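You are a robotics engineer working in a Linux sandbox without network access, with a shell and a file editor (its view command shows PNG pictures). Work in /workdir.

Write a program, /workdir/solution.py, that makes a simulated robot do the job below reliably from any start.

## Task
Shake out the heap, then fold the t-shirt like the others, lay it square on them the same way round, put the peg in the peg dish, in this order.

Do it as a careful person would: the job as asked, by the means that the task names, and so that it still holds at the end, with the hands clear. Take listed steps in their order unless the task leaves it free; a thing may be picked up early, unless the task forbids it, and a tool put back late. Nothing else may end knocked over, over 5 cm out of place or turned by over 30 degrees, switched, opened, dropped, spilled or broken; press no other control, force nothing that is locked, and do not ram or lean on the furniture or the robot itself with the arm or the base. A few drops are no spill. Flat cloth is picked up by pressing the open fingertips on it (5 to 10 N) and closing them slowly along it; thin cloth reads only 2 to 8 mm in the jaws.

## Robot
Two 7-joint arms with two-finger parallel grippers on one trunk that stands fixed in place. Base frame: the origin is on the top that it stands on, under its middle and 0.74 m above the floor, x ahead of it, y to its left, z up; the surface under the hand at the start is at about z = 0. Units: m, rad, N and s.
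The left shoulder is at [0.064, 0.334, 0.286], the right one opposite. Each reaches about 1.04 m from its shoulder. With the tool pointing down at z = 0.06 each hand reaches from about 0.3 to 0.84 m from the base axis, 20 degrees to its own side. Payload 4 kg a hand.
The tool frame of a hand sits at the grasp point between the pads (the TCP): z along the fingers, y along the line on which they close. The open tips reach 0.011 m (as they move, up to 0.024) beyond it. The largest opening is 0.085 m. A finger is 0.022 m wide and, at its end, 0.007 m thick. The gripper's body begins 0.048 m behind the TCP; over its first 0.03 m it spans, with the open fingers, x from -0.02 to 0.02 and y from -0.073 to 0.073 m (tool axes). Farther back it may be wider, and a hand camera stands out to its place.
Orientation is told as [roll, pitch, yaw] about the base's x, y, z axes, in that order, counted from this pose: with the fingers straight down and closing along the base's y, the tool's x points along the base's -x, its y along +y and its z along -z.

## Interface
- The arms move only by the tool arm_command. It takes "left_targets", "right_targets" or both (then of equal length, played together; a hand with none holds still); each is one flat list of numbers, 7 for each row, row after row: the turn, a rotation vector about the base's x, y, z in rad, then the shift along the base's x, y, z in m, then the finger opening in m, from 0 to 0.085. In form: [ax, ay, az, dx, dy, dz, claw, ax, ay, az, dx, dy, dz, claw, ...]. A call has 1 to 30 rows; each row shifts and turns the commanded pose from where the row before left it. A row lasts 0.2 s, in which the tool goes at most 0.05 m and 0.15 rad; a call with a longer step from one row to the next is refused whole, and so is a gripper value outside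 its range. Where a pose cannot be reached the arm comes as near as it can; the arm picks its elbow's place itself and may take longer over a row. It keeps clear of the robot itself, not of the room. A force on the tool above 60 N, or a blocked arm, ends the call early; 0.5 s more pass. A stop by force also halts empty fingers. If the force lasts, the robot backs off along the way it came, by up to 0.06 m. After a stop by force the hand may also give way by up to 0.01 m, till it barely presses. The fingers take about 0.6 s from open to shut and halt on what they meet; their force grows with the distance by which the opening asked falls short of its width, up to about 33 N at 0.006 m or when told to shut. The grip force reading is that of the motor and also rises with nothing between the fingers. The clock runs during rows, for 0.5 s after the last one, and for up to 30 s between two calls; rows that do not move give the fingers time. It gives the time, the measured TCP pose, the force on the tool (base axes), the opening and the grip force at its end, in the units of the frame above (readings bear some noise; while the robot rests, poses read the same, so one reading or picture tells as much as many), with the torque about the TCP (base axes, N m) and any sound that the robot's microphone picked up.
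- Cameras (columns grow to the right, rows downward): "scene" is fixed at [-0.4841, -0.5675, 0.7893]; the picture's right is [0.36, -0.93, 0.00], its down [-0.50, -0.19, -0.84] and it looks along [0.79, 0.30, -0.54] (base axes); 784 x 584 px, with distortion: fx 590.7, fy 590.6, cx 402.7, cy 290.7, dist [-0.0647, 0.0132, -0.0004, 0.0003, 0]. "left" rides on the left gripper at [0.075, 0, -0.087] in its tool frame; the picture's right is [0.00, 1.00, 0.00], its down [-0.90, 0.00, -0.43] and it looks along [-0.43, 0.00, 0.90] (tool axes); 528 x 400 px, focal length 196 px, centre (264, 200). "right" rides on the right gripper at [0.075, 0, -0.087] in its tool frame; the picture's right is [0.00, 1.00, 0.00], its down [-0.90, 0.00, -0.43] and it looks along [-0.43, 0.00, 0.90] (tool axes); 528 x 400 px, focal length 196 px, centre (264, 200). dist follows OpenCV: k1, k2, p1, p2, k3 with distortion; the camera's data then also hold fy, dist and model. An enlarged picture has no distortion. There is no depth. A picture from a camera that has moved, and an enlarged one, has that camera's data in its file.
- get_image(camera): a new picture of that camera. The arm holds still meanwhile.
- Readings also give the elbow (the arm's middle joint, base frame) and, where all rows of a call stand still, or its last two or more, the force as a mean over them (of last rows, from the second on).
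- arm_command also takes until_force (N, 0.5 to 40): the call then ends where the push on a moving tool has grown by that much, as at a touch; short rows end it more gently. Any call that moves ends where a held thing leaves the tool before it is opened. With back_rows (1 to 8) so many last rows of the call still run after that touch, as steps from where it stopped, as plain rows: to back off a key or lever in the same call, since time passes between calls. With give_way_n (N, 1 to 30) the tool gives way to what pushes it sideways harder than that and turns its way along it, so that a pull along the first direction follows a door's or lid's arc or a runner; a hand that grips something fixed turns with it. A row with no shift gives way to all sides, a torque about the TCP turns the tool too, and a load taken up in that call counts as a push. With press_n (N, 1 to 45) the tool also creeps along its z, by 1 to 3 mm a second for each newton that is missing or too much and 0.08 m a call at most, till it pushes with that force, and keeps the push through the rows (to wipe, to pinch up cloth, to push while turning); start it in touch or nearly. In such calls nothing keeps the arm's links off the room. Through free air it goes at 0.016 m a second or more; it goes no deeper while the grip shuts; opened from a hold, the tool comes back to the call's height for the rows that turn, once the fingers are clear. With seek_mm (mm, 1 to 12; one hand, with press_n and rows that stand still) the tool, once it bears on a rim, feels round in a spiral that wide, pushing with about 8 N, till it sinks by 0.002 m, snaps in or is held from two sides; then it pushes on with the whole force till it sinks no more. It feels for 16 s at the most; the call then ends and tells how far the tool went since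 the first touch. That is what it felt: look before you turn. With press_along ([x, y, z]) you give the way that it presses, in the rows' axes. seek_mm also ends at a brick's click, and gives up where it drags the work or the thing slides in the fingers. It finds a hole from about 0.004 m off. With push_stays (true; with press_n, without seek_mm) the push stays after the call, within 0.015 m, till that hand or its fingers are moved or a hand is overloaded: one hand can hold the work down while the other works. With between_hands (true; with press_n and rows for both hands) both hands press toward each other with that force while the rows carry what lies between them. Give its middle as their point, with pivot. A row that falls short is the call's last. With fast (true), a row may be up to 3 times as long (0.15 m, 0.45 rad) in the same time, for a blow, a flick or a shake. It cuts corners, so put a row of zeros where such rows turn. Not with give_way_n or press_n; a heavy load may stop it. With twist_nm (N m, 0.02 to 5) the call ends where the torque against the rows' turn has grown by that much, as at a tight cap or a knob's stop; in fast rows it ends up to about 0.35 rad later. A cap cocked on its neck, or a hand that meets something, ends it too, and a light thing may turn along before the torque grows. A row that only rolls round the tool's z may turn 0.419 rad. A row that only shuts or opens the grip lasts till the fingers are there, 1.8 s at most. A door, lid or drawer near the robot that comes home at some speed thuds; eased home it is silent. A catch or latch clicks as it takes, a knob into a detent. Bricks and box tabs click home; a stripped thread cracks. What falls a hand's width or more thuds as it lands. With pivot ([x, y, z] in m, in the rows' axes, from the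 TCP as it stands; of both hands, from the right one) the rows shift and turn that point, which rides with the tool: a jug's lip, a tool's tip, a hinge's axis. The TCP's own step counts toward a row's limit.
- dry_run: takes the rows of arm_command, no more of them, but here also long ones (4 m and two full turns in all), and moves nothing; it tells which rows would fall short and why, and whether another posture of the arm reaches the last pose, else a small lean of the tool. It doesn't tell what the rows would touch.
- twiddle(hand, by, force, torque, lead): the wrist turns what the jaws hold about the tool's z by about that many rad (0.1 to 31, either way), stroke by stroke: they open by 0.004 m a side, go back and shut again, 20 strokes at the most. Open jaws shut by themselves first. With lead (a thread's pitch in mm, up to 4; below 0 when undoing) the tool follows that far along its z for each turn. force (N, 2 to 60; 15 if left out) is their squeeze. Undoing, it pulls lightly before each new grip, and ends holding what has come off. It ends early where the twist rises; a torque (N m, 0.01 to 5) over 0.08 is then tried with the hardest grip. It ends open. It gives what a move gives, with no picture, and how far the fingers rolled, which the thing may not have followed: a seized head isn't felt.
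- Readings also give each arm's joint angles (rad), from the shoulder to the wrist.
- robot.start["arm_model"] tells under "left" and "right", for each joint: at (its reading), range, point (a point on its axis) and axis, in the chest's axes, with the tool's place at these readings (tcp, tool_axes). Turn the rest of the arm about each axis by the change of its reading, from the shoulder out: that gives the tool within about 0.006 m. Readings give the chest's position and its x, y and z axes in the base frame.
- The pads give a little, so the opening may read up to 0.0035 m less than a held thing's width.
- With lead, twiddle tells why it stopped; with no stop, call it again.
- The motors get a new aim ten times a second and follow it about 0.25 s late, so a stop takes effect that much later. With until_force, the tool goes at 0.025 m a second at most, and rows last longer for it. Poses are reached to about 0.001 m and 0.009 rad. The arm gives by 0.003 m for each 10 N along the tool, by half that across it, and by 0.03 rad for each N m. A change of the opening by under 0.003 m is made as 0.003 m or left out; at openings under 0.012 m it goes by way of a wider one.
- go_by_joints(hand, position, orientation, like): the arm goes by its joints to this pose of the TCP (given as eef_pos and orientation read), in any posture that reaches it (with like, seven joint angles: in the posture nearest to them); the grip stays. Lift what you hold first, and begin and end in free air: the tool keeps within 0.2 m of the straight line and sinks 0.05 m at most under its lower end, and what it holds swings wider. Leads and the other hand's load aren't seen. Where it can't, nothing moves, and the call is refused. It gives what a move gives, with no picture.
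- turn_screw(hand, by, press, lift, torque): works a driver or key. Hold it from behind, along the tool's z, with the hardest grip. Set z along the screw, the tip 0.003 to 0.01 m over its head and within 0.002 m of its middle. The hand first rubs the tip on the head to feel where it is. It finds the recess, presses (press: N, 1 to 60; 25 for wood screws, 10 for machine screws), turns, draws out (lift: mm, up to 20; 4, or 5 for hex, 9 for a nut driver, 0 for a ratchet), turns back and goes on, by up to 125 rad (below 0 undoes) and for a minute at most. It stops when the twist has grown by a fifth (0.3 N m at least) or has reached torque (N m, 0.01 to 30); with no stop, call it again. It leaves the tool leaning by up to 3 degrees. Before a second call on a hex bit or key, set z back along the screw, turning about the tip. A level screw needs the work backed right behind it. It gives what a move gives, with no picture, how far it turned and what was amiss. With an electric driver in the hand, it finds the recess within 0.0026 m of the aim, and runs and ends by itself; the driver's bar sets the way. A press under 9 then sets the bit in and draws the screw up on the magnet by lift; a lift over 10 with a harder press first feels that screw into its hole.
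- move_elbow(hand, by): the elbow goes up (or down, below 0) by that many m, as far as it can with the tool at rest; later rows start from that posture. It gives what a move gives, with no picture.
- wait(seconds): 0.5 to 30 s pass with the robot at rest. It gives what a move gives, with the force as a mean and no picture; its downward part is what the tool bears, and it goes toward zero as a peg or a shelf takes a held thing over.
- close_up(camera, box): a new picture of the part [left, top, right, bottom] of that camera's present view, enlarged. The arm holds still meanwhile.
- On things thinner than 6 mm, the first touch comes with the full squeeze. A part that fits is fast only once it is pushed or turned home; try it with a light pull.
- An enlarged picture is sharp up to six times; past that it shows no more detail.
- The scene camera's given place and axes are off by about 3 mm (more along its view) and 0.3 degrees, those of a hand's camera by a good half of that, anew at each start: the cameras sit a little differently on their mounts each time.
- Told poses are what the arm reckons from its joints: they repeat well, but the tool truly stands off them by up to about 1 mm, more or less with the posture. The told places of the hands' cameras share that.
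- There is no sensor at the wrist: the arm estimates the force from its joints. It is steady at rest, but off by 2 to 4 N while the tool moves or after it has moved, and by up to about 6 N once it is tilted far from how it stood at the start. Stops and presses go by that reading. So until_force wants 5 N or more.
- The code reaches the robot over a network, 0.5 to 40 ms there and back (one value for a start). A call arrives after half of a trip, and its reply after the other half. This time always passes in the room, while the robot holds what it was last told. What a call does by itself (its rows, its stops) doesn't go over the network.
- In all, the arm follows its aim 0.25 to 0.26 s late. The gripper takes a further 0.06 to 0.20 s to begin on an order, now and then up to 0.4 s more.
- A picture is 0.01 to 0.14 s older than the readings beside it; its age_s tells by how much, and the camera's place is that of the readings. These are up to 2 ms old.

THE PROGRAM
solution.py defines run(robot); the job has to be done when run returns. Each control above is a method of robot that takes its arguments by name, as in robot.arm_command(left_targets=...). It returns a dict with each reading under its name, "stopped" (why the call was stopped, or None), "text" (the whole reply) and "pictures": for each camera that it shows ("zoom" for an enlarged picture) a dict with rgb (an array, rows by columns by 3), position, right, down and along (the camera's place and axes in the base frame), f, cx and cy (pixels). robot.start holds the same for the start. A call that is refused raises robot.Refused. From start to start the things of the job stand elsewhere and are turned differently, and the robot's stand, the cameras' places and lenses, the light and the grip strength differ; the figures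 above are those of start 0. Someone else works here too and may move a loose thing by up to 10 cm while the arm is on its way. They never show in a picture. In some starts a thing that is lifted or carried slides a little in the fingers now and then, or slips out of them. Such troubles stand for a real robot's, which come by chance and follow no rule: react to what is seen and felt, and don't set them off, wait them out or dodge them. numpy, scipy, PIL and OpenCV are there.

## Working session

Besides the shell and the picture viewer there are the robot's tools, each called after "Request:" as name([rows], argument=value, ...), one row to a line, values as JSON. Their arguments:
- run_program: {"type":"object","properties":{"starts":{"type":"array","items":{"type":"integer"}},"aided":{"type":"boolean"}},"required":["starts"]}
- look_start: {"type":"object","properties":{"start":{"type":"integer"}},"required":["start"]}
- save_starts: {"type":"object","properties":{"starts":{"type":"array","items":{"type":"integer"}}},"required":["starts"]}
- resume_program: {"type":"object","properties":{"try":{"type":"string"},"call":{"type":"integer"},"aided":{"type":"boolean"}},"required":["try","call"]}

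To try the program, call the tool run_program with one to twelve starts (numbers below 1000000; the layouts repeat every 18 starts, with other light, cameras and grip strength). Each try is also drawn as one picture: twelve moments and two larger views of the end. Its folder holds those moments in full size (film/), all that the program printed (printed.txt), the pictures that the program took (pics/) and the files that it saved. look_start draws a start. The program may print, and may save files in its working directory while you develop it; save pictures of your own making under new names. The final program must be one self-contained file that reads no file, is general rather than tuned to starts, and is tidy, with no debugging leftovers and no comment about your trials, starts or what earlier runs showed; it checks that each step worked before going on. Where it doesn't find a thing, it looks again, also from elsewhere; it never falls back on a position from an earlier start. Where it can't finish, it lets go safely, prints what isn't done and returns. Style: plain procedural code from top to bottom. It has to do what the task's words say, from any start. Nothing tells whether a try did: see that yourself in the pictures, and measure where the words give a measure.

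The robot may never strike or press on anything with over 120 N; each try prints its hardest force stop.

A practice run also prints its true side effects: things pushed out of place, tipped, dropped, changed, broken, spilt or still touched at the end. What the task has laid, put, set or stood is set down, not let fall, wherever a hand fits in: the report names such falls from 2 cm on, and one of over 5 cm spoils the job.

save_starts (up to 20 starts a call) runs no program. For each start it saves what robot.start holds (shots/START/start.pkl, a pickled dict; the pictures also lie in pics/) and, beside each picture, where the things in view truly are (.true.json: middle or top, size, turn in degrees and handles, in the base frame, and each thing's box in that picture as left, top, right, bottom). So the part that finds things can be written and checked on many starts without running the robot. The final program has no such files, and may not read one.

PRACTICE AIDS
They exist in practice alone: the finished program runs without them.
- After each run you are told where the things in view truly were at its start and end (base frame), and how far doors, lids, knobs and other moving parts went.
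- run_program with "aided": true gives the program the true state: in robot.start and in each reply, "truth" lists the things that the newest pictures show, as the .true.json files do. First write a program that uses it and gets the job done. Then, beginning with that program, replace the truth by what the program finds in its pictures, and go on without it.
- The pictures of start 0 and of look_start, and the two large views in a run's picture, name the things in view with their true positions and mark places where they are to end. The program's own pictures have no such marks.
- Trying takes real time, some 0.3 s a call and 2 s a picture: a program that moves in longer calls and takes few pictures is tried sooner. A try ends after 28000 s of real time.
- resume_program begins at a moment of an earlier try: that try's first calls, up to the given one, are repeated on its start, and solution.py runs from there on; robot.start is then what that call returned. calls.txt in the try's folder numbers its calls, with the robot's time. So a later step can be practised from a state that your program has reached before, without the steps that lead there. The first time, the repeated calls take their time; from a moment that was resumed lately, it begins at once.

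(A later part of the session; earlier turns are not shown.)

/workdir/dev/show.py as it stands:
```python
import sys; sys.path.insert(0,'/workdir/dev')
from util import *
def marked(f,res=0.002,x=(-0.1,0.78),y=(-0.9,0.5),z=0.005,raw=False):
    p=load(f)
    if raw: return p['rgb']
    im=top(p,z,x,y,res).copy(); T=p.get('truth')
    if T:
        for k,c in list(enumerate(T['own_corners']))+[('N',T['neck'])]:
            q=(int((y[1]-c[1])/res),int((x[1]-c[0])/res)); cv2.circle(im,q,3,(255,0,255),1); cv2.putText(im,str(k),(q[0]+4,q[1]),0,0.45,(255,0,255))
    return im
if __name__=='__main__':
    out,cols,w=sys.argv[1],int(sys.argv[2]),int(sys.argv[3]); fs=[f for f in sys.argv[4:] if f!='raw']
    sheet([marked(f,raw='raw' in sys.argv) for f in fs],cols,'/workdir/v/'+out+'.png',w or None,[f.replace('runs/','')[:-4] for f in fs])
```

```bash
cd /workdir; cat src/c_unfold*
```

```text
# ---------------------------------------------------------------- handling cloth

def shelf_edge():
    return state['corner'][1] - 0.255


def work_middle():
    """The y of the middle of the free table between the shelf and the tray."""
    return state['corner'][1] - 0.58


def parked(hand):
    if hand == 'left':
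        return to([0.19, min(shelf_edge() - 0.11, 0.12), 0.38], yaw=2.0, lean=(-0.25, 0.2), grip=OPEN, firm=STEADY)
    return to([0.3, -0.6, 0.4], yaw=2.4, grip=OPEN, firm=STEADY)


def settle_left_elbow():
    """Swing the elbow of the parked left arm back to the side away from the shelf, if it has drifted."""
    least = 1.35 if state['corner'][0] < 0.71 else 0.3
    if not least < state['reply']['left_joint angles'][0] < 2.15:
        take_posture('left', parked('left'), [1.74, 0.26, 0.97, 1.49, -0.24, 1.83, 0.36])


def beside_shelf(point):
    """Where a hand can come down or go up on its way to or from a point of the table."""
    return [point[0], min(point[1], shelf_edge() - 0.1)]


def shirt_mask(picture, z=0.005):
    wall, edge = state['corner']
    rgb = plan_view(picture, z)
    beside_pile = (PLAN_Y > edge - 0.92) | (PLAN_X > wall - 0.33)
    cloth = colour_mask(rgb, 'blue') & beside_pile | grown(colour_mask(rgb, 'yellow'), 1) & (PLAN_Y > edge - 0.92)
    return largest_blob(cloth & (PLAN_Y < edge) & (PLAN_X > wall - 0.8))


def rising(hand):
    x, y, z = state[hand][:3]
    return to(beside_shelf([x, y]), z=max(z, 0.16), lean=None)


def overview():
    """Look down on the free table with the right hand's camera."""
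    view = to([0.33, work_middle(), 0.5], yaw=np.pi, lean=(0.14, 0), grip=OPEN, firm=AIMED)
    move(left=[rising('left'), parked('left')], right=[rising('right'), view], speed=0.7)
    settle_left_elbow()
    return photograph('right')


def tip_reach(opening):
    """How far the fingertips stand beyond the TCP."""
    return 0.0571 * np.sqrt(1 - ((opening / 2 - 0.005) / 0.0571) ** 2) - 0.0328


def pinch(spots, opening=0.06, floor=0.0, leans=None):
    """Press the open fingertips on flat cloth and close them slowly along it. spots: hand -> (point, yaw)."""
    points = {}
    for hand, (point, yaw) in spots.items():
        lean, firmness = (leans[hand], AIMED) if leans else ((0, 0), STEADY)
        points[hand] = [to(beside_shelf(point), z=floor + 0.15, yaw=yaw, lean=lean, grip=opening, firm=firmness),
                        to(point, z=floor + 0.06, lean=lean, firm=PINCH), to(z=floor + 0.035, lean=lean, firm=PINCH)]
    paths = extend(route(speed=[0.7, 0.4, 0.15], **points), np.zeros((3, 3)))
    for path in paths.values():
        lean = np.linalg.norm(path[-1, 3:5])
        path[-3:, 2] = floor + tip_reach(opening) * np.cos(lean) + 0.011 * np.sin(lean) + np.array([0.004, 0, 0])
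    play(paths)
    grips = np.r_[np.arange(opening - 0.012, 0.011, -0.012), 0, 0, 0, 0]
    rises = np.diff(tip_reach(np.r_[opening, opening, grips[:-1]]))
    rises[-4:] = [0.0006, -0.0012, 0.0012, 0.0012]
    paths = extend(staying(*spots), np.outer(rises, [0, 0, 1]), grips)
    try:
        play(paths)
    except Setback:  # the robot may take the easing of the fingertips for a lost grip
        reached = max(state['reply'][hand + '_grip_width'] for hand in spots)
        play({hand: path[path[:, 6] < reached] for hand, path in paths.items()})
    check_holds(*spots)


def let_go(*hands):
    paths = extend(staying(*hands), np.outer([0.001, 0.001, 0.001], [0, 0, 1]), 0.05)
    for hand, path in paths.items():
        back = turn_of(path[-1]).apply([0, 0, 0.025])[0]
        paths[hand] = extend({hand: path}, [back, back])[hand]
    play(paths)


def shaken(paths, times=2):
    return extend(paths, np.outer([0, -0.09] + [0.09, -0.09] * times + [0.05, 0.04, 0], [0, 0, 1]))


def take_heap():
    """Take the crumpled shirt by its top with the right hand."""
    for height in (0.095, 0.05, 0):
        cloth = points_of(shirt_mask(overview(), 0.05))
        if len(cloth) < 1000:
            raise Setback('the shirt is not in sight')
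        point = cloth[np.argmin(np.linalg.norm(cloth - cloth.mean(0), axis=1))]
        yaw = jaw_yaw('right', point, across(point - SHOULDER['right'][:2]))
        if height == 0:
            return pinch({'right': (point, yaw)})
        paths = route(right=[to(point, z=0.2, yaw=yaw, firm=STEADY), to(z=height, firm=PINCH)], speed=[0.7, 0.3])
        play(extend(paths, np.outer([0, 0.001, 0.001, 0.001, 0.001], [0, 0, 1]), [OPEN, 0, 0, 0, 0]))
        if holds('right'):
            return


def take_lowest_tip(hand, longest):
    """Shake the shirt from one hand, trail its lowest end on the table and pinch that with the other hand.

    Returns the length of the cloth between the two grips."""
    free, side, middle = OTHER[hand], 1 if hand == 'left' else -1, work_middle()
    start = np.array([0.47, middle - 0.13 * side])
    end = np.array([0.27, middle + 0.22]) if hand == 'left' else np.array([0.36, middle - 0.27])
    way = unit(end - start)
    yaw = heading(start - SHOULDER[hand][:2]) + np.pi
    halfway = (np.array(beside_shelf(state[hand])) + start) / 2
    waypoints = {hand: [rising(hand), to(halfway, z=0.45, yaw=yaw), to(start, z=longest + 0.1)],
                 free: [rising(free), parked(free), parked(free)]}
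    paths = route(speed=0.55, **waypoints)
    shake = shaken({hand: paths[hand]})[hand]
    play({hand: shake, free: extend(paths, np.zeros((len(shake) - len(paths[free]), 3)))[free]})
    check_holds(hand)
    if free == 'left':
        settle_left_elbow()
    low = longest - np.linalg.norm(end - start)
    view = start + 0.05 * way + 0.1 * unit(SHOULDER[free][:2] - start)
    outward = unit(view - SHOULDER[free][:2])
    view = to(view, z=0.36, yaw=heading(outward) + np.pi, lean=0.3 * outward, firm=STEADY)
    waypoints = {hand: [to(z=longest), to((start + end) / 2, z=(longest + low) / 2), to(end, z=low, firm=(1, 1, 2))],
                 free: [parked(free), parked(free), view]}
    move(speed=[0.25, 0.35, 0.35], **waypoints)
    while True:
        cloth = points_of(shirt_mask(photograph(free)))
        behind = (end - cloth) @ way
        if len(cloth) > 200 and behind.max() > 0.13:
            break
        if state[hand][2] < 0.1:
            raise Setback('no end of the shirt trails on the table')
        end = end + 0.06 * way
        move(speed=0.3, **{hand: [to(end, z=max(state[hand][2] - 0.17, 0.06), lean=None, firm=STEADY)]})
    tip = end_of(cloth, -way)
    length = state[hand][2] + np.linalg.norm(tip - end)
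    pinch({free: (tip, jaw_yaw(free, tip, across(way)))})
    return length


def carry(span, stations, speed, raised=None):
    """Poses that take the edge held between the hands, kept along y, through stations of the left hand.

    A hand that holds beyond the fold line is raised by as much, so that the shirt hangs square."""
    turned = state['right'][5] + np.pi / 2 - heading(state['left'] - state['right'])
    yaws = {'left': np.pi / 2, 'right': np.pi / 2 if turned < np.pi + 0.4 else 1.5 * np.pi}
    waypoints = {}
    for hand, offset in (('left', 0), ('right', span)):
        extra = (BODY_HALF - FOLDED_HALF) * (hand == raised)
        waypoints[hand] = [to([x, y - offset, z + extra * (z > 0.035)], yaw=yaws[hand], firm=LOOSE if z > 0.1 else STEADY)
                           for x, y, z in stations]
        if state['left'][2] < 0.1:
            waypoints[hand].insert(0, rising(hand))
    return route(speed=speed, **waypoints)


def lay_out(span, depth, raised=None):
    """Shake the shirt stretched between the hands and draw it out over the table, away from the robot."""
    far = min(state['corner'][0] - 0.08, 0.61)
    near = max(far - depth - 0.02, 0.14)
    tucked = max(depth + near - far, 0)
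    high = shelf_edge() - (0.02 if raised != 'left' and depth > 0.45 else 0.04)
    low = max(work_middle() - 0.28 + span, high)
    hanging = [(0.26, high - 0.04, depth * 0.7 + 0.1), (near + tucked + 0.01, high, depth + 0.1)]
    play(shaken(carry(span, hanging, 0.45, raised), 1))
    check_holds(*HANDS)
    top = near + depth - tucked
    stations = [(near + tucked, high, depth + 0.01), (near, high, depth - tucked), (top - 0.2, high, 0.2),
                (far - 0.02, (low + 2 * high) / 3, 0.04), (far, low, 0.03)]
    play(carry(span, stations, 0.3, raised))
    check_holds(*HANDS)
    let_go(*HANDS)


def draw_out(hand, longest):
    """Change hands to the lowest tip till the grips lie far apart, then lay the shirt out between them."""
    for attempt in range(4):
        length = take_lowest_tip(hand, longest)
        if longest > 0.7 and length > 0.66:
            break
        let_go(hand)
        hand, longest = OTHER[hand], 0.78
    lay_out(min(length - 0.04, 0.69), 0.37)


def pinch_pair(first, second, opening=0.06):
    """Pinch two spots, the jaws travelling across the line between them; returns the hand at the first."""
    hands = HANDS if first[1] > second[1] else HANDS[::-1]
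    pinch({hand: (spot, jaw_yaw(hand, spot, across(first - second))) for hand, spot in zip(hands, (first, second))},
          opening)
    return hands[0]


def lay_open(spot, other, span, beyond):
    """Lift the shirt by two spots of one side and lay it out again, which turns it over."""
    hand = pinch_pair(spot, other)
    lay_out(span, FOLDED_HALF + SLEEVE_REACH, hand if beyond else None)


def begin(robot):
    state.update(robot=robot, corner=np.array([0.63, 0.42]))
    for hand in HANDS:
        state[hand] = np.array([0, 0, 0, 0, 0, 1.0, OPEN])
    take_reading(robot.start)
    corner = find_room_corner(robot.start['pictures']['left'])
    move(left=[to([0.36, 0.0, 0.36], yaw=np.pi / 2, firm=AIMED)], right=[to([0.36, -0.5, 0.36], yaw=2.2, firm=STEADY)], speed=0.7)
    if corner is None:
        corner = find_room_corner(photograph('left'))
    if corner is not None:
        state['corner'] = corner
```

```bash
cd /workdir; cat src/d_fold* src/f_job*; echo ------; cat src_v2/d_fold.py
```

```text
# ---------------------------------------------------------------- folding

def draw_off(way, travel=0.09):
    """Loosen the jaws a little and draw them off the cloth, which unrolls the pinched edge and leaves it flat."""
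    ends = {hand: state[hand][:3] + np.r_[travel * way, 0.003] for hand in HANDS}
    paths = route(speed=[0.075, 0.15], **{hand: [to(end, lean=None, firm=(1, 1, 4)), to(z=end[2] + 0.03, lean=None, firm=STEADY)]
                                          for hand, end in ends.items()})
    for hand, path in paths.items():
        paths[hand] = np.r_[[state[hand] + [0, 0, 0.003, 0, 0, 0, 0]] * 2, path]
        paths[hand][:, 6] = 0.013
    play(paths)


def fold_side(axis, sleeve, hem):
    """Carry the near sleeve and the near corner of the hem over the fold line and lay them on the back."""
    pinch_pair(sleeve, hem, 0.05)
    waypoints = {}
    for hand, spot in zip(HANDS, (sleeve, hem)):
        down, sideways = on_shirt(axis, spot)
        reach = -sideways - FOLDED_HALF - 0.015
        waypoints[hand] = [to(on_table(axis, [down, share * reach - FOLDED_HALF]), z=0.036 + rise * reach, lean=None, firm=(2, 0.3, 4))
                           for share, rise in ((-0.75, 0.5), (0, 0.8), (0.7, 0.5), (1, 0))]
    move(speed=0.2, **waypoints)
    check_holds(*HANDS)
    draw_off(across(axis[1]))


def fold_hem(axis, length, half):
    """Lift the hem, which draws the collar out from under the shelf, and lay it on the shoulders."""
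    sides, grip = dict(zip(HANDS, (0.022 - half, half - 0.022))), length - INSET
    yaws = {'left': heading(axis[1]) + np.pi / 2 - 0.5, 'right': heading(axis[1]) + 1.5 * np.pi + 0.5}
    pinch({hand: (on_table(axis, [grip, sides[hand]]), yaws[hand]) for hand in HANDS}, 0.05)

    def carry_hem(stations, speed):
        move(speed=speed, **{hand: [to(on_table(axis, [down, sides[hand]]), z=z, lean=-lean * axis[1], firm=(0.6, 1, 4))
                                    for down, z, lean in stations] for hand in HANDS})
        check_holds(*HANDS)

    slide = np.clip(axis[0][1] - shelf_edge() + 0.17, 0, 0.24)
    pull = np.clip(slide - 0.19, -0.05, 0.03)
    carry_hem([(grip + pull, 0.16, 0), (grip + pull, 0.37, 0), (slide + 0.3, 0.3, 0), (slide + 0.16, 0.19, 0)], 0.3)
    down, sideways = on_shirt(axis, points_of(shirt_mask(photograph('right')))).T
    neck = down[np.abs(sideways) < 0.04]
    if len(neck) < 200:
        raise Setback('the collar is not in sight')
    goal = np.percentile(neck, 0.5) - 0.016 + 0.09
    log('SEE slide', slide, np.percentile(neck, 0.5) - 0.016, goal)
    carry_hem([(goal + 0.03, 0.085, 0), (goal, 0.042, 0)], 0.2)
    draw_off(-axis[1])


def abreast(stations, speed, leans, firm=(1, 1, 2)):
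    """Poses that take the line between the hands through stations: its middle and the way that it faces."""
    half = np.linalg.norm((state['left'] - state['right'])[:2]) / 2
    return route(speed=speed, **{
        hand: [to([x - side * half * np.sin(angle), y + side * half * np.cos(angle), z],
                  yaw=angle + CARRY_YAW[hand], lean=lean, firm=firm) for x, y, z, angle in stations]
        for hand, side, lean in zip(HANDS, (1, -1), leans)})


CARRY_YAW = {'left': np.pi / 2 + 0.3, 'right': 1.5 * np.pi + 0.1}
GRIP_DOWN = 0.048


def lift_folded(axis, half):
    """Take the folded shirt, which lies face down, by its shoulders and hem, and turn it to face the robot."""
    spots = {hand: (on_table(axis, [GRIP_DOWN, side * (half - 0.022)]), heading(axis[1]) + CARRY_YAW[hand])
             for hand, side in zip(HANDS, (1, -1))}
    point, yaw = spots['left']
    move(left=[to(point - [0.08, 0], z=0.25, yaw=yaw + 0.4, lean=(0.1, -0.3)), to(point, z=0.15, yaw=yaw, firm=STEADY)])
    point, yaw = spots['right']
    take_posture('right', to([0.41, point[1] - 0.1], z=0.2, yaw=yaw, lean=(0.65, 0)), [1.0, 0.2, -0.05, 2.3, 1.2, 0.65, -2.0])
    pinch(spots, 0.06, 0.002, leans={'left': (0.1, -0.03), 'right': (0.65, -0.03)})
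    x, y = on_table(axis, [GRIP_DOWN, 0])
    stations = [(x - 0.01, y - 0.05, 0.16, -1.4), (x - 0.02, y - 0.1, 0.3, -1.0), (0.42, y - 0.15, 0.38, -0.4)]
    play(abreast(stations, 0.3, [(0.1, -0.3), (0.55, -0.1)]))
    check_holds(*HANDS)


def lay_on_pile(pile, goal):
    """Swing the hanging shirt back over the pile, let it down there and draw it forward to its place."""
    facing = heading(-pile[1])
    rear = pile[0][0] - np.interp(pile[0][1], [-0.65, -0.57], [0.09, 0.15])

    def stations(places):
        return [(*on_table(pile, [down, 0]), z, facing) for down, z in places]

    leans = [(-0.3, -1.15), (0.2, -0.2)]
    play(abreast([(0.36, pile[0][1] + 0.14, 0.38, 0)] + stations([(rear - 0.16, 0.38), (rear, 0.38)]), 0.3, leans))
    check_holds(*HANDS)
    swing = extend(staying(*HANDS), np.outer([0.08, 0.08, 0, -0.08, -0.08], np.r_[-pile[1], 0]))
    places = [(rear, 0.33), (rear - 0.04, 0.22), (rear - 0.1, 0.16)]
    fall = abreast(stations(places), 1, [state[hand][3:5] for hand in HANDS], AIMED)
    play({hand: np.r_[swing[hand], fall[hand]] for hand in HANDS})
    play(abreast(stations([(goal, PILE_TOP + 0.041)]), 0.15, [(0, -0.6), (0, 0.2)]))
    draw_off(-pile[1])


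# ---------------------------------------------------------------- the job

def look():
    """A picture of the shirt on the table and the shirt's patch in its plan."""
    picture = overview()
    cloth = points_of(shirt_mask(picture))
    if len(cloth) < 1000:
        raise Setback('the shirt is not in sight')
    picture = enlarge('right', picture, cloth)
    return picture, shirt_mask(picture)


def advance():
    """Look at the shirt and do the next thing that it needs; returns its axis and length once it is folded."""
    picture, mask = look()
    border, cloth = outline_of(mask), points_of(mask)
    area = len(cloth) * CELL ** 2
    collar = find_collar(border)
    log('SEE area', round(area, 3), 'collar', collar)
    if collar and collar[1][1] < -0.8:
        logo = colour_mask(plan_view(picture, 0.005), 'yellow')[mask].sum() > 100
        axis, length, half, flaw = folded_shape(border, collar)
        log('SEE logo', logo, 'shape', axis, length, half, flaw)
        if not logo and flaw < FLAW and abs(length - FOLDED_LENGTH) < FLAW:
            return axis, length, half
        if not logo and flaw < FLAW and abs(length - SHIRT_LENGTH) < 0.035:
            return fold_hem(axis, length, half)
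        corner, shoulder = find_hem_corner(border, collar), shoulder_spot(border, collar, -PINCH_LINE)
        log('SEE corner', corner and on_shirt(collar, border[corner]), 'shoulder', shoulder)
        if corner is not None and shoulder is not None:
            hem = square_hem(border, collar, corner)
            tip = end_of(cloth[np.linalg.norm(cloth - border[corner], axis=1) < 0.06], unit(collar[1] - across(collar[1])), 0.035)
            log('SEE hem', hem, 'tip', on_shirt(collar, tip), 'neck', neckline_depth(picture, collar, -1))
            if hem is None:
                return lay_open(tip, shoulder, SHIRT_LENGTH - 0.09, True)
            axis = folded_side(border, collar)
            if axis and not logo and neckline_depth(picture, collar, -1) < 0.01:
                sleeve = shoulder_spot(border, collar, max(0.025 - SLEEVE_REACH, 0.17 - collar[0][0]))
                log('SEE sleeve', sleeve is not None and on_shirt(axis, sleeve))
                if sleeve is not None:
                    return fold_side(axis, sleeve, tip)
            return lay_open(hem, shoulder, np.linalg.norm(hem - shoulder), False)
    loose = find_loose_corner(border, cloth)
    log('SEE loose', loose)
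    if loose and area > 0.16 and loose[1][1] < 0:
        corner, way = loose
        shoulder = end_of(cloth, [0.5, 1])
        hem = corner + (BODY_HALF - FOLDED_HALF) * way + INSET * across(way)
        return lay_open(shoulder, hem, np.clip(np.linalg.norm(shoulder - hem) - 0.01, 0.5, 0.6), True)
    if area < 0.06:
        take_heap()
        return draw_out('right', 0.58)
    tips = list(border[corners_of(border, 15, 1.0)]) or list(border)
    tip = loose[0] if loose else max(tips, key=lambda point: np.linalg.norm(point - cloth.mean(0)) - point[1] / 4)
    tip = end_of(cloth[np.linalg.norm(cloth - tip, axis=1) < 0.06], unit(tip - cloth.mean(0)))
    hand = 'left' if tip[1] > work_middle() + 0.1 and not loose else 'right'
    pinch({hand: (tip, jaw_yaw(hand, tip, across(tip - SHOULDER[hand][:2])))})
    return draw_out(hand, 0.78)


FLAW = 0.04


def put_down():
    """Lay whatever the hands still hold on the table and open them."""
    holding = [hand for hand in HANDS if holds(hand) and state[hand][2] > 0.12]
    if len(holding) == 2:
        span = np.linalg.norm(state['left'][:2] - state['right'][:2])
        y = work_middle() + min(span / 2, 0.28)
        play(carry(span, [(0.3, y, 0.45), (0.5, y, 0.05)], 0.35))
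    elif holding:
        hand, free = holding[0], OTHER[holding[0]]
        points = [to([0.33, work_middle()], z=0.55), to([0.48, work_middle()], z=0.07, firm=STEADY)]
        move(**{hand: points, free: [rising(free), parked(free)]})
    let_go(*HANDS)


def view_tray(ahead=0.0):
    """Look down on the tray and what stands before it with the right hand's camera."""
    wall, edge = state['corner']
    view = to([wall - 0.48 + ahead, edge - 1.08, 0.42], yaw=np.pi, lean=(0.1, 0), grip=OPEN, firm=AIMED)
    move(left=[rising('left'), parked('left')], right=[rising('right'), view], speed=0.7)
    return photograph('right')


def put_peg_away():
    """Take the peg across its width and set it down along the middle of the dish; tells whether it lies there."""
    peg, dish = find_peg_and_dish(view_tray(0.12))
    if peg is None or dish is None:
        raise Setback('the peg or its dish is not in sight')
    if lies_in(peg, dish):
        return True
    yaw = jaw_yaw('right', peg[0], across(peg[1]))
    for attempt in range(4):
        move(right=[to(peg[0], z=0.12, yaw=yaw, grip=0.05, firm=AIMED)])
        aimed, (peg, _) = peg[0], find_peg_and_dish(photograph('right'))
        if peg is None:
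            raise Setback('the peg is not in sight')
        yaw = jaw_yaw('right', peg[0], across(peg[1]), yaw)
        if np.linalg.norm(peg[0] - aimed) < 0.02:
            break
    paths = route(right=[to(peg[0], z=0.07, yaw=yaw, firm=FIXED), to(z=PEG_GRIP, firm=FIXED)], speed=[0.3, 0.15])
    play(extend(paths, np.zeros((5, 3)), [0.05, 0.02, 0, 0, 0]))
    yaw = jaw_yaw('right', dish[0], across(dish[1]))
    move(right=[to(z=0.12, firm=AIMED), to(dish[0], yaw=yaw, firm=AIMED)], speed=0.3)
    log('SEE peg', peg, 'dish', dish, state['reply']['right_grip_width'])
    if state['reply']['right_grip_width'] < 0.007:
        raise Setback('the peg is not in the jaws')
    dish = find_peg_and_dish(photograph('right'))[1]
    paths = route(right=[to(dish[0], z=0.07, firm=FIXED), to(z=PEG_GRIP + 0.005, firm=FIXED)], speed=[0.3, 0.1])
    play(extend(paths, np.outer([0, 0, 0, 0, 0.03, 0.05], [0, 0, 1]), [0, 0.03, 0.03, 0.03, 0.03, 0.03]))


PEG_GRIP = 0.028
------
# ---------------------------------------------------------------- folding

def lay_down_fold(outward):
    """Open the jaws a little and sweep the pinched tufts flat before leaving them."""
    shifts = [[0.002 * outward, 0, 0.001], [0.004 * outward, 0, 0], [0.004 * outward, 0, 0.002],
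              [0.015 * outward, 0, 0.004], [0.015 * outward, 0, 0.012], [0, 0, 0.03]]
    play(extend(staying(*HANDS), shifts, 0.03))


def fold_sides(shoulder, hem):
    """Hang the shirt from one fold line and lay it down in a zigzag, so that both sides go under it."""
    pinch_pair(shoulder, hem, 0.05)
    span = np.linalg.norm(shoulder - hem)
    width, depth = 2 * FOLDED_HALF, FOLDED_HALF + SLEEVE_REACH
    far, y = min(state['corner'][0] - 0.085, 0.6), shelf_edge() - 0.03
    start = far - (depth - width)
    play(shaken(carry(span, [(start - 0.08, y - 0.02, 0.35), (start - 0.04, y - 0.01, depth + 0.08)], 0.35), 0))
    check_holds(*HANDS)
    stations = [(start - 0.03, y - 0.01, depth + 0.03), (far - 0.02, y, width + 0.02), (far - 0.02, y, width - 0.02),
                (far - width + 0.07, y + 0.01, 0.07), (far - width + 0.005, y + 0.02, 0.032)]
    play(carry(span, stations, 0.25))
    check_holds(*HANDS)
    lay_down_fold(-1)


def pinch_across(axis, down, inset, opening):
    """Pinch both edges of the folded shirt, so far down from its collar, with the jaws travelling along it."""
    spots = {hand: on_table(axis, [down, side * (FOLDED_HALF - inset)]) for hand, side in zip(HANDS, (-1, 1))}
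    pinch({hand: (spot, jaw_yaw(hand, spot, axis[1], 2.4)) for hand, spot in spots.items()}, opening)


def abreast(stations, speed):
    """Poses that take the line between the hands through stations: its middle and the way that it faces."""
    line = (state['left'] - state['right'])[:2]
    half, facing = np.linalg.norm(line) / 2, heading(-across(line))
    return route(speed=speed, **{
        hand: [to([x - side * half * np.sin(angle), y + side * half * np.cos(angle), z],
                  yaw=state[hand][5] + angle - facing, firm=(0.6, 0.2, 3)) for x, y, z, angle in stations]
        for hand, side in zip(HANDS, (1, -1))})


def fold_in_half(axis):
    """Lift the band by the line of its last fold and lay it back with the collar on top, pointing away."""
    pinch_across(axis, FOLDED_LENGTH, INSET, 0.05)
    facing, (x, y) = heading(-axis[1]), on_table(axis, [FOLDED_LENGTH, 0])
    far, middle, top = min(state['corner'][0] - 0.07, 0.63), work_middle() + 0.045, FOLDED_LENGTH + 0.06
    stations = [(x - 0.02, y, 0.18, facing), (far - 0.2, middle, top, 0.85 * facing), (far - 0.15, middle, top, 0.4 * facing),
                (far - 0.08, middle, top, 0), (far, middle, top - 0.02, 0)]
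    play(extend(abreast(stations, 0.3), np.zeros((2, 3))))
    check_holds(*HANDS)
    stations = [(far, middle, FOLDED_LENGTH + 0.01, 0), (far - FOLDED_LENGTH + 0.06, middle, 0.07, 0),
                (far - FOLDED_LENGTH - 0.005, middle, 0.034, 0)]
    play(abreast(stations, 0.25))
    check_holds(*HANDS)
    lay_down_fold(-1)
```

```bash
cd /workdir; cat src/b_vision.py
```

```text
# ---------------------------------------------------------------- pictures
# Plans are pictures redrawn as seen from straight above: columns run along x, rows along y.

CELL = 0.002
PLAN_ORIGIN = np.array([-0.25, -1.0])
PLAN_SIZE = (550, 800)
PLAN_X, PLAN_Y = np.meshgrid(*(PLAN_ORIGIN[k] + CELL * np.arange(PLAN_SIZE[k]) for k in (0, 1)))


def camera_matrix(picture):
    right, down, along = (np.array(picture[key]) for key in ('right', 'down', 'along'))
    return np.array([picture['f'] * right + (picture['cx'] - 0.5) * along,
                     picture['f'] * down + (picture['cy'] - 0.5) * along, along])


def project(picture, points):
    pixels = (np.asarray(points) - picture['position']) @ camera_matrix(picture).T
    return pixels[..., :2] / np.maximum(pixels[..., 2:], 1e-3)


def table_grey(picture):
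    pixels = picture['rgb'][::6, ::6].reshape(-1, 3).astype(np.float32)
    greys = pixels[(pixels.min(1) > 50) & (np.ptp(pixels, axis=1) < 0.27 * pixels.max(1))]
    return np.median(greys, axis=0) if len(greys) > 100 else np.full(3, 130, np.float32)


def plan_view(picture, z):
    cells = np.array([[CELL, 0, 0], [0, CELL, 0], np.r_[PLAN_ORIGIN, z] - picture['position']]).T
    warp = camera_matrix(picture) @ cells
    rgb = cv2.GaussianBlur(picture['rgb'] * (130 / picture.get('grey', table_grey(picture))), (0, 0), 0.7)
    rgb = cv2.warpPerspective(rgb, warp, PLAN_SIZE, flags=cv2.INTER_LINEAR | cv2.WARP_INVERSE_MAP)
    rgb[warp[2, 0] * np.arange(PLAN_SIZE[0]) + warp[2, 1] * np.arange(PLAN_SIZE[1])[:, None] + warp[2, 2] < 0.01] = 0
    return rgb


def photograph(hand):
    return state['robot'].get_image(camera=hand)['pictures'][hand]


def enlarge(hand, picture, points):
    """A sharper picture of the part of the view that holds the points of the table."""
    pixels = project(picture, np.c_[points, np.zeros(len(points))])
    size = np.array(picture['rgb'].shape[1::-1])
    half = size * np.clip(((np.ptp(pixels, axis=0) + 24) / size).max(), 0.18, 1) / 2
    middle = np.clip((pixels.min(0) + pixels.max(0)) / 2, half, size - half)
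    box = np.r_[middle - half, middle + half].round().astype(int).tolist()
    return dict(state['robot'].close_up(camera=hand, box=box)['pictures']['zoom'], grey=table_grey(picture))


def colour_mask(rgb, colour):
    red, green, blue = cv2.split(rgb)
    total = red + green + blue + 30
    if colour == 'blue':
        return (blue - red > 0.1 * total) & (blue > green)
    if colour == 'green':
        return (green - red > 0.08 * total) & (green > blue)
    if colour == 'red':
        return (red - green > 0.13 * total) & (green - blue < 0.08 * total)
    return (green - blue > 0.1 * total) & (red > green)


def grown(mask, cells):
    return cv2.dilate(mask.astype(np.uint8), np.ones((2 * cells + 1,) * 2, np.uint8)) > 0


def largest_blob(mask):
    """The largest patch of a mask, with its holes filled."""
    mask = cv2.morphologyEx(mask.astype(np.uint8), cv2.MORPH_OPEN, np.ones((3, 3), np.uint8))
    outlines = cv2.findContours(mask, cv2.RETR_EXTERNAL, cv2.CHAIN_APPROX_NONE)[0]
    blob = np.zeros_like(mask)
    if outlines:
        cv2.drawContours(blob, [max(outlines, key=cv2.contourArea)], -1, 1, -1)
    return blob > 0


def points_of(mask):
    return np.c_[PLAN_X[mask], PLAN_Y[mask]]


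def box_of(points):
    """Middle, long axis, length and width of the smallest rectangle round the points."""
    corners = cv2.boxPoints(cv2.minAreaRect((1000 * points).astype(np.float32))).astype(float) / 1000
    long, short = sorted((corners[1] - corners[0], corners[2] - corners[1]), key=np.linalg.norm, reverse=True)
    return corners.mean(0), unit(long), np.linalg.norm(long), np.linalg.norm(short)


def end_of(cloth, direction, radius=0.045):
    """The middle of the cloth that lies farthest in a direction."""
    return cloth[np.linalg.norm(cloth - cloth[np.argmax(cloth @ direction)], axis=1) < radius].mean(0)


def outline_of(mask):
    """The border of a patch, anticlockwise, with a point every cell's width."""
    border = max(cv2.findContours(mask.astype(np.uint8), cv2.RETR_EXTERNAL, cv2.CHAIN_APPROX_NONE)[0], key=len)
    border = gaussian_filter1d(border[::-1, 0] * CELL + PLAN_ORIGIN, 1.5, axis=0, mode='wrap')
    run = np.r_[0, np.cumsum(np.linalg.norm(np.diff(border, axis=0), axis=1))]
    return np.stack([np.interp(np.arange(0, run[-1], CELL), run, column) for column in border.T], 1)


def turns_of(border, steps):
    """How much a border turns outward within so many steps either way."""
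    before, after = border - np.roll(border, steps, 0), np.roll(border, -steps, 0) - border
    return np.arctan2(before[:, 0] * after[:, 1] - before[:, 1] * after[:, 0], (before * after).sum(1))


def corners_of(border, steps, least):
    turn = turns_of(border, steps)
    return np.flatnonzero((turn > least) & (turn >= maximum_filter1d(turn, 2 * steps + 1, mode='wrap')))


def find_room_corner(picture):
    """Where the green mat of the next bench meets the back wall; the shelf and the side wall are reckoned from it."""
    mat = points_of(largest_blob(colour_mask(plan_view(picture, 0), 'green')))
    if len(mat) < 500:
        return None
    edge = np.percentile(mat[:, 1], 0.5) - 0.005
    return np.array([mat[mat[:, 1] < edge + 0.025, 0].max(), edge])


# ---------------------------------------------------------------- reading the shirt
# Places on the shirt are [down, sideways] from the middle between the two tips of its collar.

SHIRT_LENGTH, BODY_HALF, SLEEVE_REACH = 0.68, 0.238, 0.355
FOLDED_HALF, FOLDED_LENGTH, PILE_TOP = 0.14, 0.365, 0.043
PINCH_LINE, INSET = 0.155, 0.014


def on_table(collar, places):
    middle, down = collar
    return middle + np.asarray(places) @ np.array([down, across(down)])


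def on_shirt(collar, points):
    middle, down = collar
    return (points - middle) @ np.array([down, across(down)]).T


def find_collar(border):
    """The shallow arc between two sharp tips: its middle and the way down the shirt, or None."""
    best, collar = 1.15, None
    tips, sharp, wide = corners_of(border, 6, 0.5), turns_of(border, 6), turns_of(border, 22)
    for first in tips:
        for last in tips:
            steps = (last - first) % len(border)
            width = np.linalg.norm(border[last] - border[first])
            if not (60 < steps < 100 and width > 0.11):
                continue
            guess = (border[first] + border[last]) / 2, across(unit(border[last] - border[first]))
            down, sideways = on_shirt(guess, np.roll(border, -first, 0)[:steps + 1]).T
            arc = 1 - (2 * sideways / width) ** 2
            depth = down @ arc / (arc @ arc)
            excess = [np.std(down - depth * arc) / 0.005, abs(steps * CELL - 0.154) / 0.02, 1 - depth / 0.014,
                      (0.95 - sharp[[first, last]].min()) / 0.35, (wide[[first, last]].max() - 1.2) / 0.3]
            misfit = np.linalg.norm(np.maximum(excess, 0))
            if misfit < best:
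                best, collar = misfit, guess
    return collar


def neckline_depth(picture, collar, side):
    """How much darker than its surroundings the seam of the front neckline is on one side."""
    blue = cv2.GaussianBlur(picture['rgb'][..., 2].astype(np.float32), (0, 0), 0.6)
    share, depths = np.linspace(0.35, 0.8, 40), []
    for drop in np.arange(0.08, 0.126, 0.005):
        sideways = side * (0.088 * share + np.arange(-0.02, 0.0205, 0.001)[:, None])
        points = on_table(collar, np.dstack([drop * (1 - share ** 2) + 0 * sideways, sideways]))
        pixels = project(picture, np.dstack([points, 0 * sideways + 0.005])).astype(np.float32)
        levels = np.log(cv2.remap(blue, pixels[..., 0], pixels[..., 1], cv2.INTER_LINEAR) + 1)
        depths.append(np.percentile((levels[:-12] + levels[12:]) / 2 - levels[6:-6], 25, axis=1).max())
    return max(depths)


def find_hem_corner(border, collar):
    """The corner of the hem on the side nearer the robot, as an index into the border; or None."""
    best, found = 1, None
    for index in corners_of(border, 12, 0.8):
        down, sideways = on_shirt(collar, border[index])
        longer = np.hypot(down, sideways) - np.hypot(SHIRT_LENGTH, BODY_HALF)
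        askew = np.arctan2(-sideways, down) - np.arctan2(BODY_HALF, SHIRT_LENGTH)
        misfit = np.hypot((longer + 0.03) / 0.085, (askew - 0.05) / 0.28)
        if misfit < best:
            best, found = misfit, index
    return found


def square_hem(border, collar, index):
    """Where the line to pinch meets a hem that lies flat and single from its corner, or None."""
    hem = np.roll(border, -index, 0)
    seam = hem[::-1]
    along_hem, along_seam = unit(hem[80] - hem[10]), unit(seam[120] - seam[10])
    crooked = np.abs((hem[10:80] - hem[10]) @ across(along_hem)).max()
    if crooked > 0.012 or abs(along_hem @ along_seam) > 0.22 or along_seam @ collar[1] > -0.97:
        return None
    inward = np.abs((hem[:80] - seam[25:120].mean(0)) @ across(along_seam))
    return hem[np.argmin(np.abs(inward - BODY_HALF + PINCH_LINE))] + INSET * along_seam


def shoulder_spot(border, collar, sideways):
    """Just inside the upper edge of the shoulder or sleeve, so far from the shirt's middle; or None."""
    places = on_shirt(collar, border)
    near = places[(np.abs(places[:, 1] - sideways) < 0.006) & (places[:, 0] < 0.6 * abs(sideways))]
    return on_table(collar, [near[:, 0].min() + INSET + 0.004, sideways]) if len(near) else None


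def folded_side(border, collar):
    """For a shirt with its far side folded in neatly: the axis that the folded shirt will have; else None."""
    down, sideways = on_shirt(collar, border).T
    edge = (down > 0.08) & (down < SHIRT_LENGTH - 0.06) & (sideways > 0)
    if edge.sum() < 200:
        return None
    slope, offset = np.polyfit(down[edge], sideways[edge], 1)
    crooked = np.abs(sideways[edge] - slope * down[edge] - offset).max()
    log('SEE side', slope, offset, crooked)
    if crooked > 0.012 or abs(offset - FOLDED_HALF) > 0.0225 or abs(slope) > 0.15:
        return None
    return on_table(collar, [0, 0.3 * (offset - FOLDED_HALF)]), unit(collar[1] + slope * across(collar[1]))


def find_loose_corner(border, cloth):
    """On a shirt drawn out by two far ends: the loose corner of the hem and the way from it along the hem, or None."""
    best, found = 0.6, None
    for side in (1, -1):
        end = end_of(cloth, [0.5, side])
        walk = np.roll(border, -np.argmin(np.linalg.norm(border - end - [0, 0.03 * side], axis=1)), axis=0)[::side]
        reach = np.linalg.norm(walk - end, axis=1)
        first = np.argmax(reach > 0.17)
        for k in range(first + 60, min(first + 220, len(walk) - 15)):
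            way = unit(walk[first] - walk[k])
            crooked = np.abs((walk[first:k] - walk[k]) @ across(way)).max()
            turn = np.arccos(np.clip(unit(walk[k - 14] - walk[k]) @ unit(walk[k] - walk[k + 14]), -1, 1))
            score = turn - 25 * crooked - 6 * max(abs(reach[k] - 0.43) - 0.03, 0)
            if score > best and way[0] > 0.3 and way[1] * side > 0.25:
                best, found = score, (walk[k], unit(walk[k - 50] - walk[k - 4]))
    return found


def folded_shape(border, collar):
    """For a shirt with both sides folded in: its axis, length and half width, and how far it is off a neat band."""
    down, sideways = on_shirt(collar, border).T
    length = np.percentile(down[np.abs(sideways) < 0.1], 90)
    edges = [(down > 0.08) & (down < length - 0.04) & (side * sideways > 0) for side in (1, -1)]
    if length < 0.25 or min(edge.sum() for edge in edges) < 40:
        return collar, length, 0, 1
    slope, offset = np.mean([np.polyfit(down[edge], sideways[edge], 1) for edge in edges], 0)
    axis = on_table(collar, [0, offset]), unit(collar[1] + slope * across(collar[1]))
    down, sideways = on_shirt(axis, border).T
    halves = np.abs(sideways[edges[0] | edges[1]])
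    flaw = max(np.abs(halves - FOLDED_HALF).max(), abs(offset), -down.min())
    return axis, np.median(down[(np.abs(sideways) < 0.11) & (down > 0.15)]), np.median(halves), flaw


def find_pile(picture):
    """The folded shirts beside the right arm: their axis and length, or None. The logo tells which way they lie."""
    rgb = plan_view(picture, PILE_TOP - 0.008)
    mask = largest_blob(colour_mask(rgb, 'blue') & (PLAN_Y < SHOULDER['right'][1] - 0.06))
    logo = points_of(largest_blob(colour_mask(rgb, 'yellow') & mask))
    if mask.sum() * CELL ** 2 < 0.06 or len(logo) < 150:
        return None
    middle, down, length, _ = box_of(points_of(mask))
    down = down * np.sign((logo.mean(0) - middle) @ across(down))
    return (middle - down * length / 2, down), length




def find_logo(picture, z):
    logo = points_of(largest_blob(colour_mask(plan_view(picture, z), 'yellow') & (PLAN_X < state['corner'][0] - 0.42)))
    return logo.mean(0) if len(logo) > 150 else None


def find_peg_and_dish(picture):
    """The boxes round the red peg and the yellow dish; None for one that is not seen whole."""
    boxes = []
    for colour, z, least, most in (('red', 0.012, 0.06, 0.1), ('yellow', 0.028, 0.11, 0.16)):
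        points = points_of(largest_blob(colour_mask(plan_view(picture, z), colour) & (PLAN_Y < work_middle())))
        box = box_of(points) if len(points) > 100 else None
        boxes.append(box if box and least < box[2] < most else None)
    return boxes


def lies_in(peg, dish):
    ends = on_shirt(dish[:2], on_table(peg[:2], [[-peg[2] / 2, 0], [peg[2] / 2, 0]]))
    return (np.abs(ends) < np.array(dish[2:]) / 2).all()
```

```bash
cd /workdir; cat dev/hook.py dev/x.sh dev/last.sh dev/x1.py dev/x2.py dev/main2.py dev/main3.py dev/m3.py dev/m3.sh; ls runs; tail -30 runs/011_start23/calls.txt | cut -c1-150
```

```text
# ---- development harness
import time, pickle, os, re, sys, traceback
np.set_printoptions(precision=3, suppress=True, linewidth=220)
DEV = dict(n=0, t0=time.time(), cpu=time.process_time())
START = int(re.findall(r'start(\d+)', os.getcwd())[0]) if re.findall(r'start(\d+)', os.getcwd()) else -1
def log(*a):
    with open('log.txt', 'a') as f: f.write(' '.join(str(x) for x in a) + '\n')
def where():
    return '>'.join(f.name for f in traceback.extract_stack() if (f.name in globals() or f.name == 'call') and f.name not in ('where', 'run', 'main', 'play', 'move'))
class Spy:
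    def __init__(self, robot): self.robot = robot; self.start = robot.start; self.Refused = robot.Refused
    def __getattr__(self, name):
        def call(**kw):
            cpu = time.process_time() - DEV['cpu']
            r = getattr(self.robot, name)(**kw); DEV['n'] += 1; n = DEV['n']
            head = f"#{n} [{time.time()-DEV['t0']:.0f}s t={r.get('t', 0):.1f} cpu={cpu:.2f}] {name} {where()[:-5]}"
            T = next((t for t in r.get('truth') or [] if isinstance(t, dict) and 'lies_open' in t), None)
            if name in ('get_image', 'close_up'):
                log(head, *(['\n     T', {k: v for k, v in T.items() if k not in ('box', 'name', 'corners')}] if T else []))
                p = r['pictures']['zoom' if name == 'close_up' else kw['camera']]
                pickle.dump(dict(p, truth=T, corner=state['corner'], poses={h: state[h].copy() for h in HANDS}), open(f"p{n:03d}_{('x>x>'+where()).split('>')[-3]}_{kw['camera']}{'z' if name == 'close_up' else ''}.pkl", 'wb'))
            elif 'left_eef_pos' in r:
                hs = [h for h in HANDS if h + '_targets' in kw or kw.get('hand') == h]
                rows = len(kw.get(hs[0] + '_targets', [])) // 7 if hs else 0
                log(head, f"rows={rows} stop={r['stopped']}", *[f"\n     {h[0]} {np.array(r[h+'_eef_pos'])} o={state[h][3:6].round(2)} F={r[h+'_wrist_force']} w={r[h+'_grip_width']} f={r[h+'_finger_force']} q={np.round(r[h+'_joint angles'], 2)}" for h in hs])
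                for k, v in r.items():
                    if k not in ('stopped', 'text', 't', 'truth', 'pictures') and not k.startswith(('left_', 'right_', 'chest')) and 'allow a turn' not in k: log('     !!', k, v)
            pickle.dump({k: v for k, v in state.items() if k not in ('robot', 'reply')}, open(f's{n:03d}.st', 'wb'))
            DEV['cpu'] = time.process_time()
            if name == 'arm_command' and DEV.get('snap') and re.search(DEV['snap'], where()):
                DEV['n'] += 1; p = self.robot.get_image(camera='scene')['pictures']['scene']
                cv2.imwrite(f"q{n:03d}_{where().split('>')[-2]}.jpg", p['rgb'][..., ::-1])
                pickle.dump({k: v for k, v in state.items() if k not in ('robot', 'reply')}, open(f's{n+1:03d}.st', 'wb'))
            return r
        return call
def restore(robot, folder, n):
    state.update(pickle.load(open(f'/workdir/runs/{folder}/s{n:03d}.st', 'rb')), robot=robot); DEV['n'] = n
    r = robot.start if 'left_joint angles' in robot.start else robot.wait(seconds=0.5)
    take_reading(r)
print = log
def run(robot):
    try: main(Spy(robot))
    except Exception: log('EXC', traceback.format_exc())
#!/bin/bash
cd /workdir; ./mk.sh src/a_motion.py src/b_vision.py src/c_unfold.py src/d_fold.py src/f_job.py dev/hook.py dev/$1.py; echo "VAR = ${2:-0}" >> solution.py
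#!/bin/bash
# last run: log lines matching $1, truth, and pictures matching $2
cd /workdir; date; R=$(ls -d runs/* | tail -1); bash dev/lg.sh $R "SEE|SHAPE|PILE|PLACED|EXC|Error|SETBACK|stop=|${1:-xxxx}" | cut -c1-${W:-230}; grep "^     T " $R/log.txt | uniq | sed "s/'//g" | cut -c1-300; python dev/show.py a ${COLS:-3} 0 raw $(ls $R/p*.pkl | grep -E "${2:-z.pkl}")
def draw_through(way, opening, travel=0.09, rise=0.003, rows=6):
    shifts = np.r_[[[0, 0, rise], [0, 0, 0]], np.tile(np.r_[way * travel / rows, 0], (rows, 1)), [np.r_[0.01 * way, 0.03]]]
    play(extend(staying(*HANDS), shifts, opening))
def result():
    move(left=[rising('left'), parked('left')], right=[rising('right'), to([0.45, -0.12, 0.3], yaw=np.pi, lean=(0.14, 0), grip=OPEN, firm=AIMED)], speed=0.7)
    photograph('right')
def main(robot):
    restore(robot, '014_start23', 97)
    if VAR == 1:
        photograph('left'); photograph('right'); draw_through(np.array([0, 1.0]), 0.013)
    if VAR == 2: draw_through(np.array([0, 1.0]), 0.022)
    if VAR == 3: draw_through(np.array([0, 1.0]), 0.04, 0.1, 0.0)
    result()
PILE = (np.array([0.352, -0.59]), np.array([-0.998, -0.059]))
def peek():
    p = view_tray(); enlarge('right', p, on_table(PILE, [[-0.08, -0.18], [-0.08, 0.18], [0.4, -0.18], [0.4, 0.18]]))
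def wipe(b, tip, grip=OPEN):
    z = tip + tip_reach(grip)
    move(right=[to(on_table(PILE, [0.17, b]), z=0.16, yaw=np.pi, grip=grip, firm=AIMED), to(z=z, firm=(8, 8, 4)), to(on_table(PILE, [-0.04, b]), firm=(8, 8, 4)), to(z=0.16, firm=AIMED)], speed=[0.5, 0.2, 0.15, 0.3])
def main(robot):
    restore(robot, '018_start23', 117)
    wipe(0.07, 0.078); wipe(-0.05, 0.078); peek()
    wipe(0.07, 0.07); wipe(-0.05, 0.07); peek()
def main(robot):
    begin(robot)
    for step in range(8):
        try:
            axis = advance()
            if axis:
                log('FOLDED', axis)
                break
        except Setback as e:
            log('SETBACK', e)
            put_down()
        if state['reply']['t'] > 165: look(); break
def ending(shape):
    picture = view_tray(); pile, length = find_pile(picture); logo = find_logo(picture, PILE_TOP)
    log('PILE', pile, length, on_shirt(pile, logo))
    lift_folded(shape[0], shape[2])
    lay_on_pile(pile, GRIP_DOWN + 0.04 + (length - shape[1]) / 2)
    picture = view_tray(); log('PLACED', find_pile(picture), on_shirt(pile, find_logo(picture, PILE_TOP + 0.015)))
    enlarge('right', picture, on_table(pile, [[-0.08, -0.18], [-0.08, 0.18], [0.4, -0.18], [0.4, 0.18]]))
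    for k in range(0):
        try:
            if put_peg_away(): break
        except Setback as e: log('SETBACK', e)
def main(robot):
    log('CLOCK', time.strftime('%H:%M:%S'))
    if START != 23:
        global holds
        holds = lambda hand: True
        begin(robot); overview()
        return ending(((np.array([min(state['corner'][0] - 0.08, 0.61) - 0.12, shelf_edge() - 0.18]), np.array([0, -1.0])), 0.365, 0.135))
    restore(robot, '012_start23', 89); DEV['snap'] = 'lay_on_pile'
    fold_hem((np.array([0.546, 0.281]), unit([-0.012, -1.0])), 0.678, 0.130)
    picture, mask = look(); border = outline_of(mask); collar = find_collar(border)
    shape = collar and folded_shape(border, collar); log('SHAPE', shape)
    if shape and shape[3] < FLAW and abs(shape[1] - FOLDED_LENGTH) < 0.045: ending(shape)
import sys,os; sys.path.insert(0,'/workdir/dev'); from mock import *
os.makedirs('/tmp/mock',exist_ok=True); os.chdir('/tmp/mock'); os.system('rm -f *')
src=''.join(open('/workdir/'+f).read() for f in ('src/a_motion.py','src/b_vision.py','src/c_unfold.py','src/d_fold.py','dev/hook.py'))
src=src.replace("raise Setback(f'the {hand} arm has no clear way')","c=room_clearance(bodies[hand]); i=np.unravel_index(c.argmin(),c.shape); log('BAD noway',hand,c.min(),i,c.shape,bodies[hand][i])")
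src=src.replace("    counts = np.maximum(longest(slice(0, 3)) / (0.2","""    if len(sys.argv)>2 and re.search(sys.argv[2],where()):
        for hand in wishes:
            q=follow(hand,np.concatenate([np.linspace(knots[hand][i],knots[hand][i+1],9)[1:] for i in range(len(samples))])[None])[0][7::8]
            for k,qq in zip(knots[hand][1:],q): log('KNOT',hand[0],k[:6].round(2),qq.round(2))
    counts = np.maximum(longest(slice(0, 3)) / (0.2""")
exec(src)
n=int(sys.argv[1])
def shirt_mask(p,z=0): return (abs(PLAN_X-C[0])<0.14)&(PLAN_Y<shelf_edge()-0.135)&(PLAN_Y>-0.3)
def attempt(f,*a):
    try: f(*a)
    except Setback as e: log('BAD setback',e); let_go(*HANDS)
def main(robot):
    global C
    begin(robot); overview()
    A=np.array; wall,edge=state['corner']
    C=A([min(wall-0.08,0.61)+0.02-0.14,shelf_edge()+0.05]); ax=(C,A([0,-1.0]))
    b=max(-0.33,0.17-C[0])
    attempt(fold_side,ax,on_table(ax,[0.5*-b,b]),on_table(ax,[0.665,-0.225])); overview()
    attempt(fold_hem,ax,0.68,0.135); overview()
    attempt(lift_folded,(A([C[0],shelf_edge()-0.18]),ax[1]),0.135)
    attempt(lay_on_pile,(A([wall-0.385,edge-1.085+(0.02 if n in(5,) else 0)]),A([-1.0,0])),0.08)
    overview()
run(Mock(n,globals()))
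for n in $1; do python dev/m3.py $n $2; echo == $n; grep -A20 EXC /tmp/mock/log.txt; grep -E "KNOT|BAD|!! ok|^#.*arm_command" /tmp/mock/log.txt | sed "s/'err': 0.0, //g; s/\[[0-9]*s t=.*arm_command//; s/stop=None//; s/[{}':]//g" | awk '/!!/{printf "%s",$0; next}{printf "\n%s",$0}' | sed 's/  */ /g' | grep -E "${3:-.}" | cut -c1-170; done
002_start6
003_start6
004_start0
004_start1
004_start12
004_start6
005_start1
005_start19
005_start24
005_start37
005_start42
005_start6
006_start12
006_start30
006_start6
007_start6
008_start0
008_start1
008_start4
008_start9
009_start10
009_start12
009_start3
009_start6
010_start20
010_start23
010_start25
010_start27
011_start23
012_start23
013_start12
013_start6
014_start23
015_start23
016_start23
017_start23
018_start23
019_start23
33 83.7 s arm_command
34 87.5 s arm_command
35 91.6 s arm_command
36 95.7 s arm_command
37 97.5 s arm_command
38 99.5 s arm_command
39 99.5 s get_image
40 99.6 s close_up
41 102.7 s arm_command
42 106.2 s arm_command
43 110.2 s arm_command
44 114.0 s arm_command
45 116.1 s arm_command
46 118.4 s arm_command
47 118.4 s get_image
48 118.5 s close_up
49 120.2 s arm_command
50 120.2 s get_image
51 120.3 s close_up
52 123.1 s arm_command
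53 127.0 s arm_command
54 131.6 s arm_command
55 134.6 s arm_command
56 136.7 s arm_command
57 140.4 s arm_command
58 140.5 s get_image
59 143.3 s arm_command
60 148.2 s go_by_joints
61 148.2 s get_image
62 148.3 s close_up
```

```bash
cd /workdir; ls runs/011_start23/*.pkl; sed -n '/^#46/,$p' runs/011_start23/log.txt | cut -c1-220; python dev/show.py a 2 0 raw runs/011_start23/p051*.pkl runs/011_start23/p062*.pkl runs/011_start23/p058*.pkl; cat runs/011_start23/printed.txt | head
```

```text
runs/011_start23/p050_overview_right.pkl
runs/011_start23/p051_look_rightz.pkl
runs/011_start23/p058_x_right.pkl
runs/011_start23/p061_overview_right.pkl
runs/011_start23/p062_look_rightz.pkl
```

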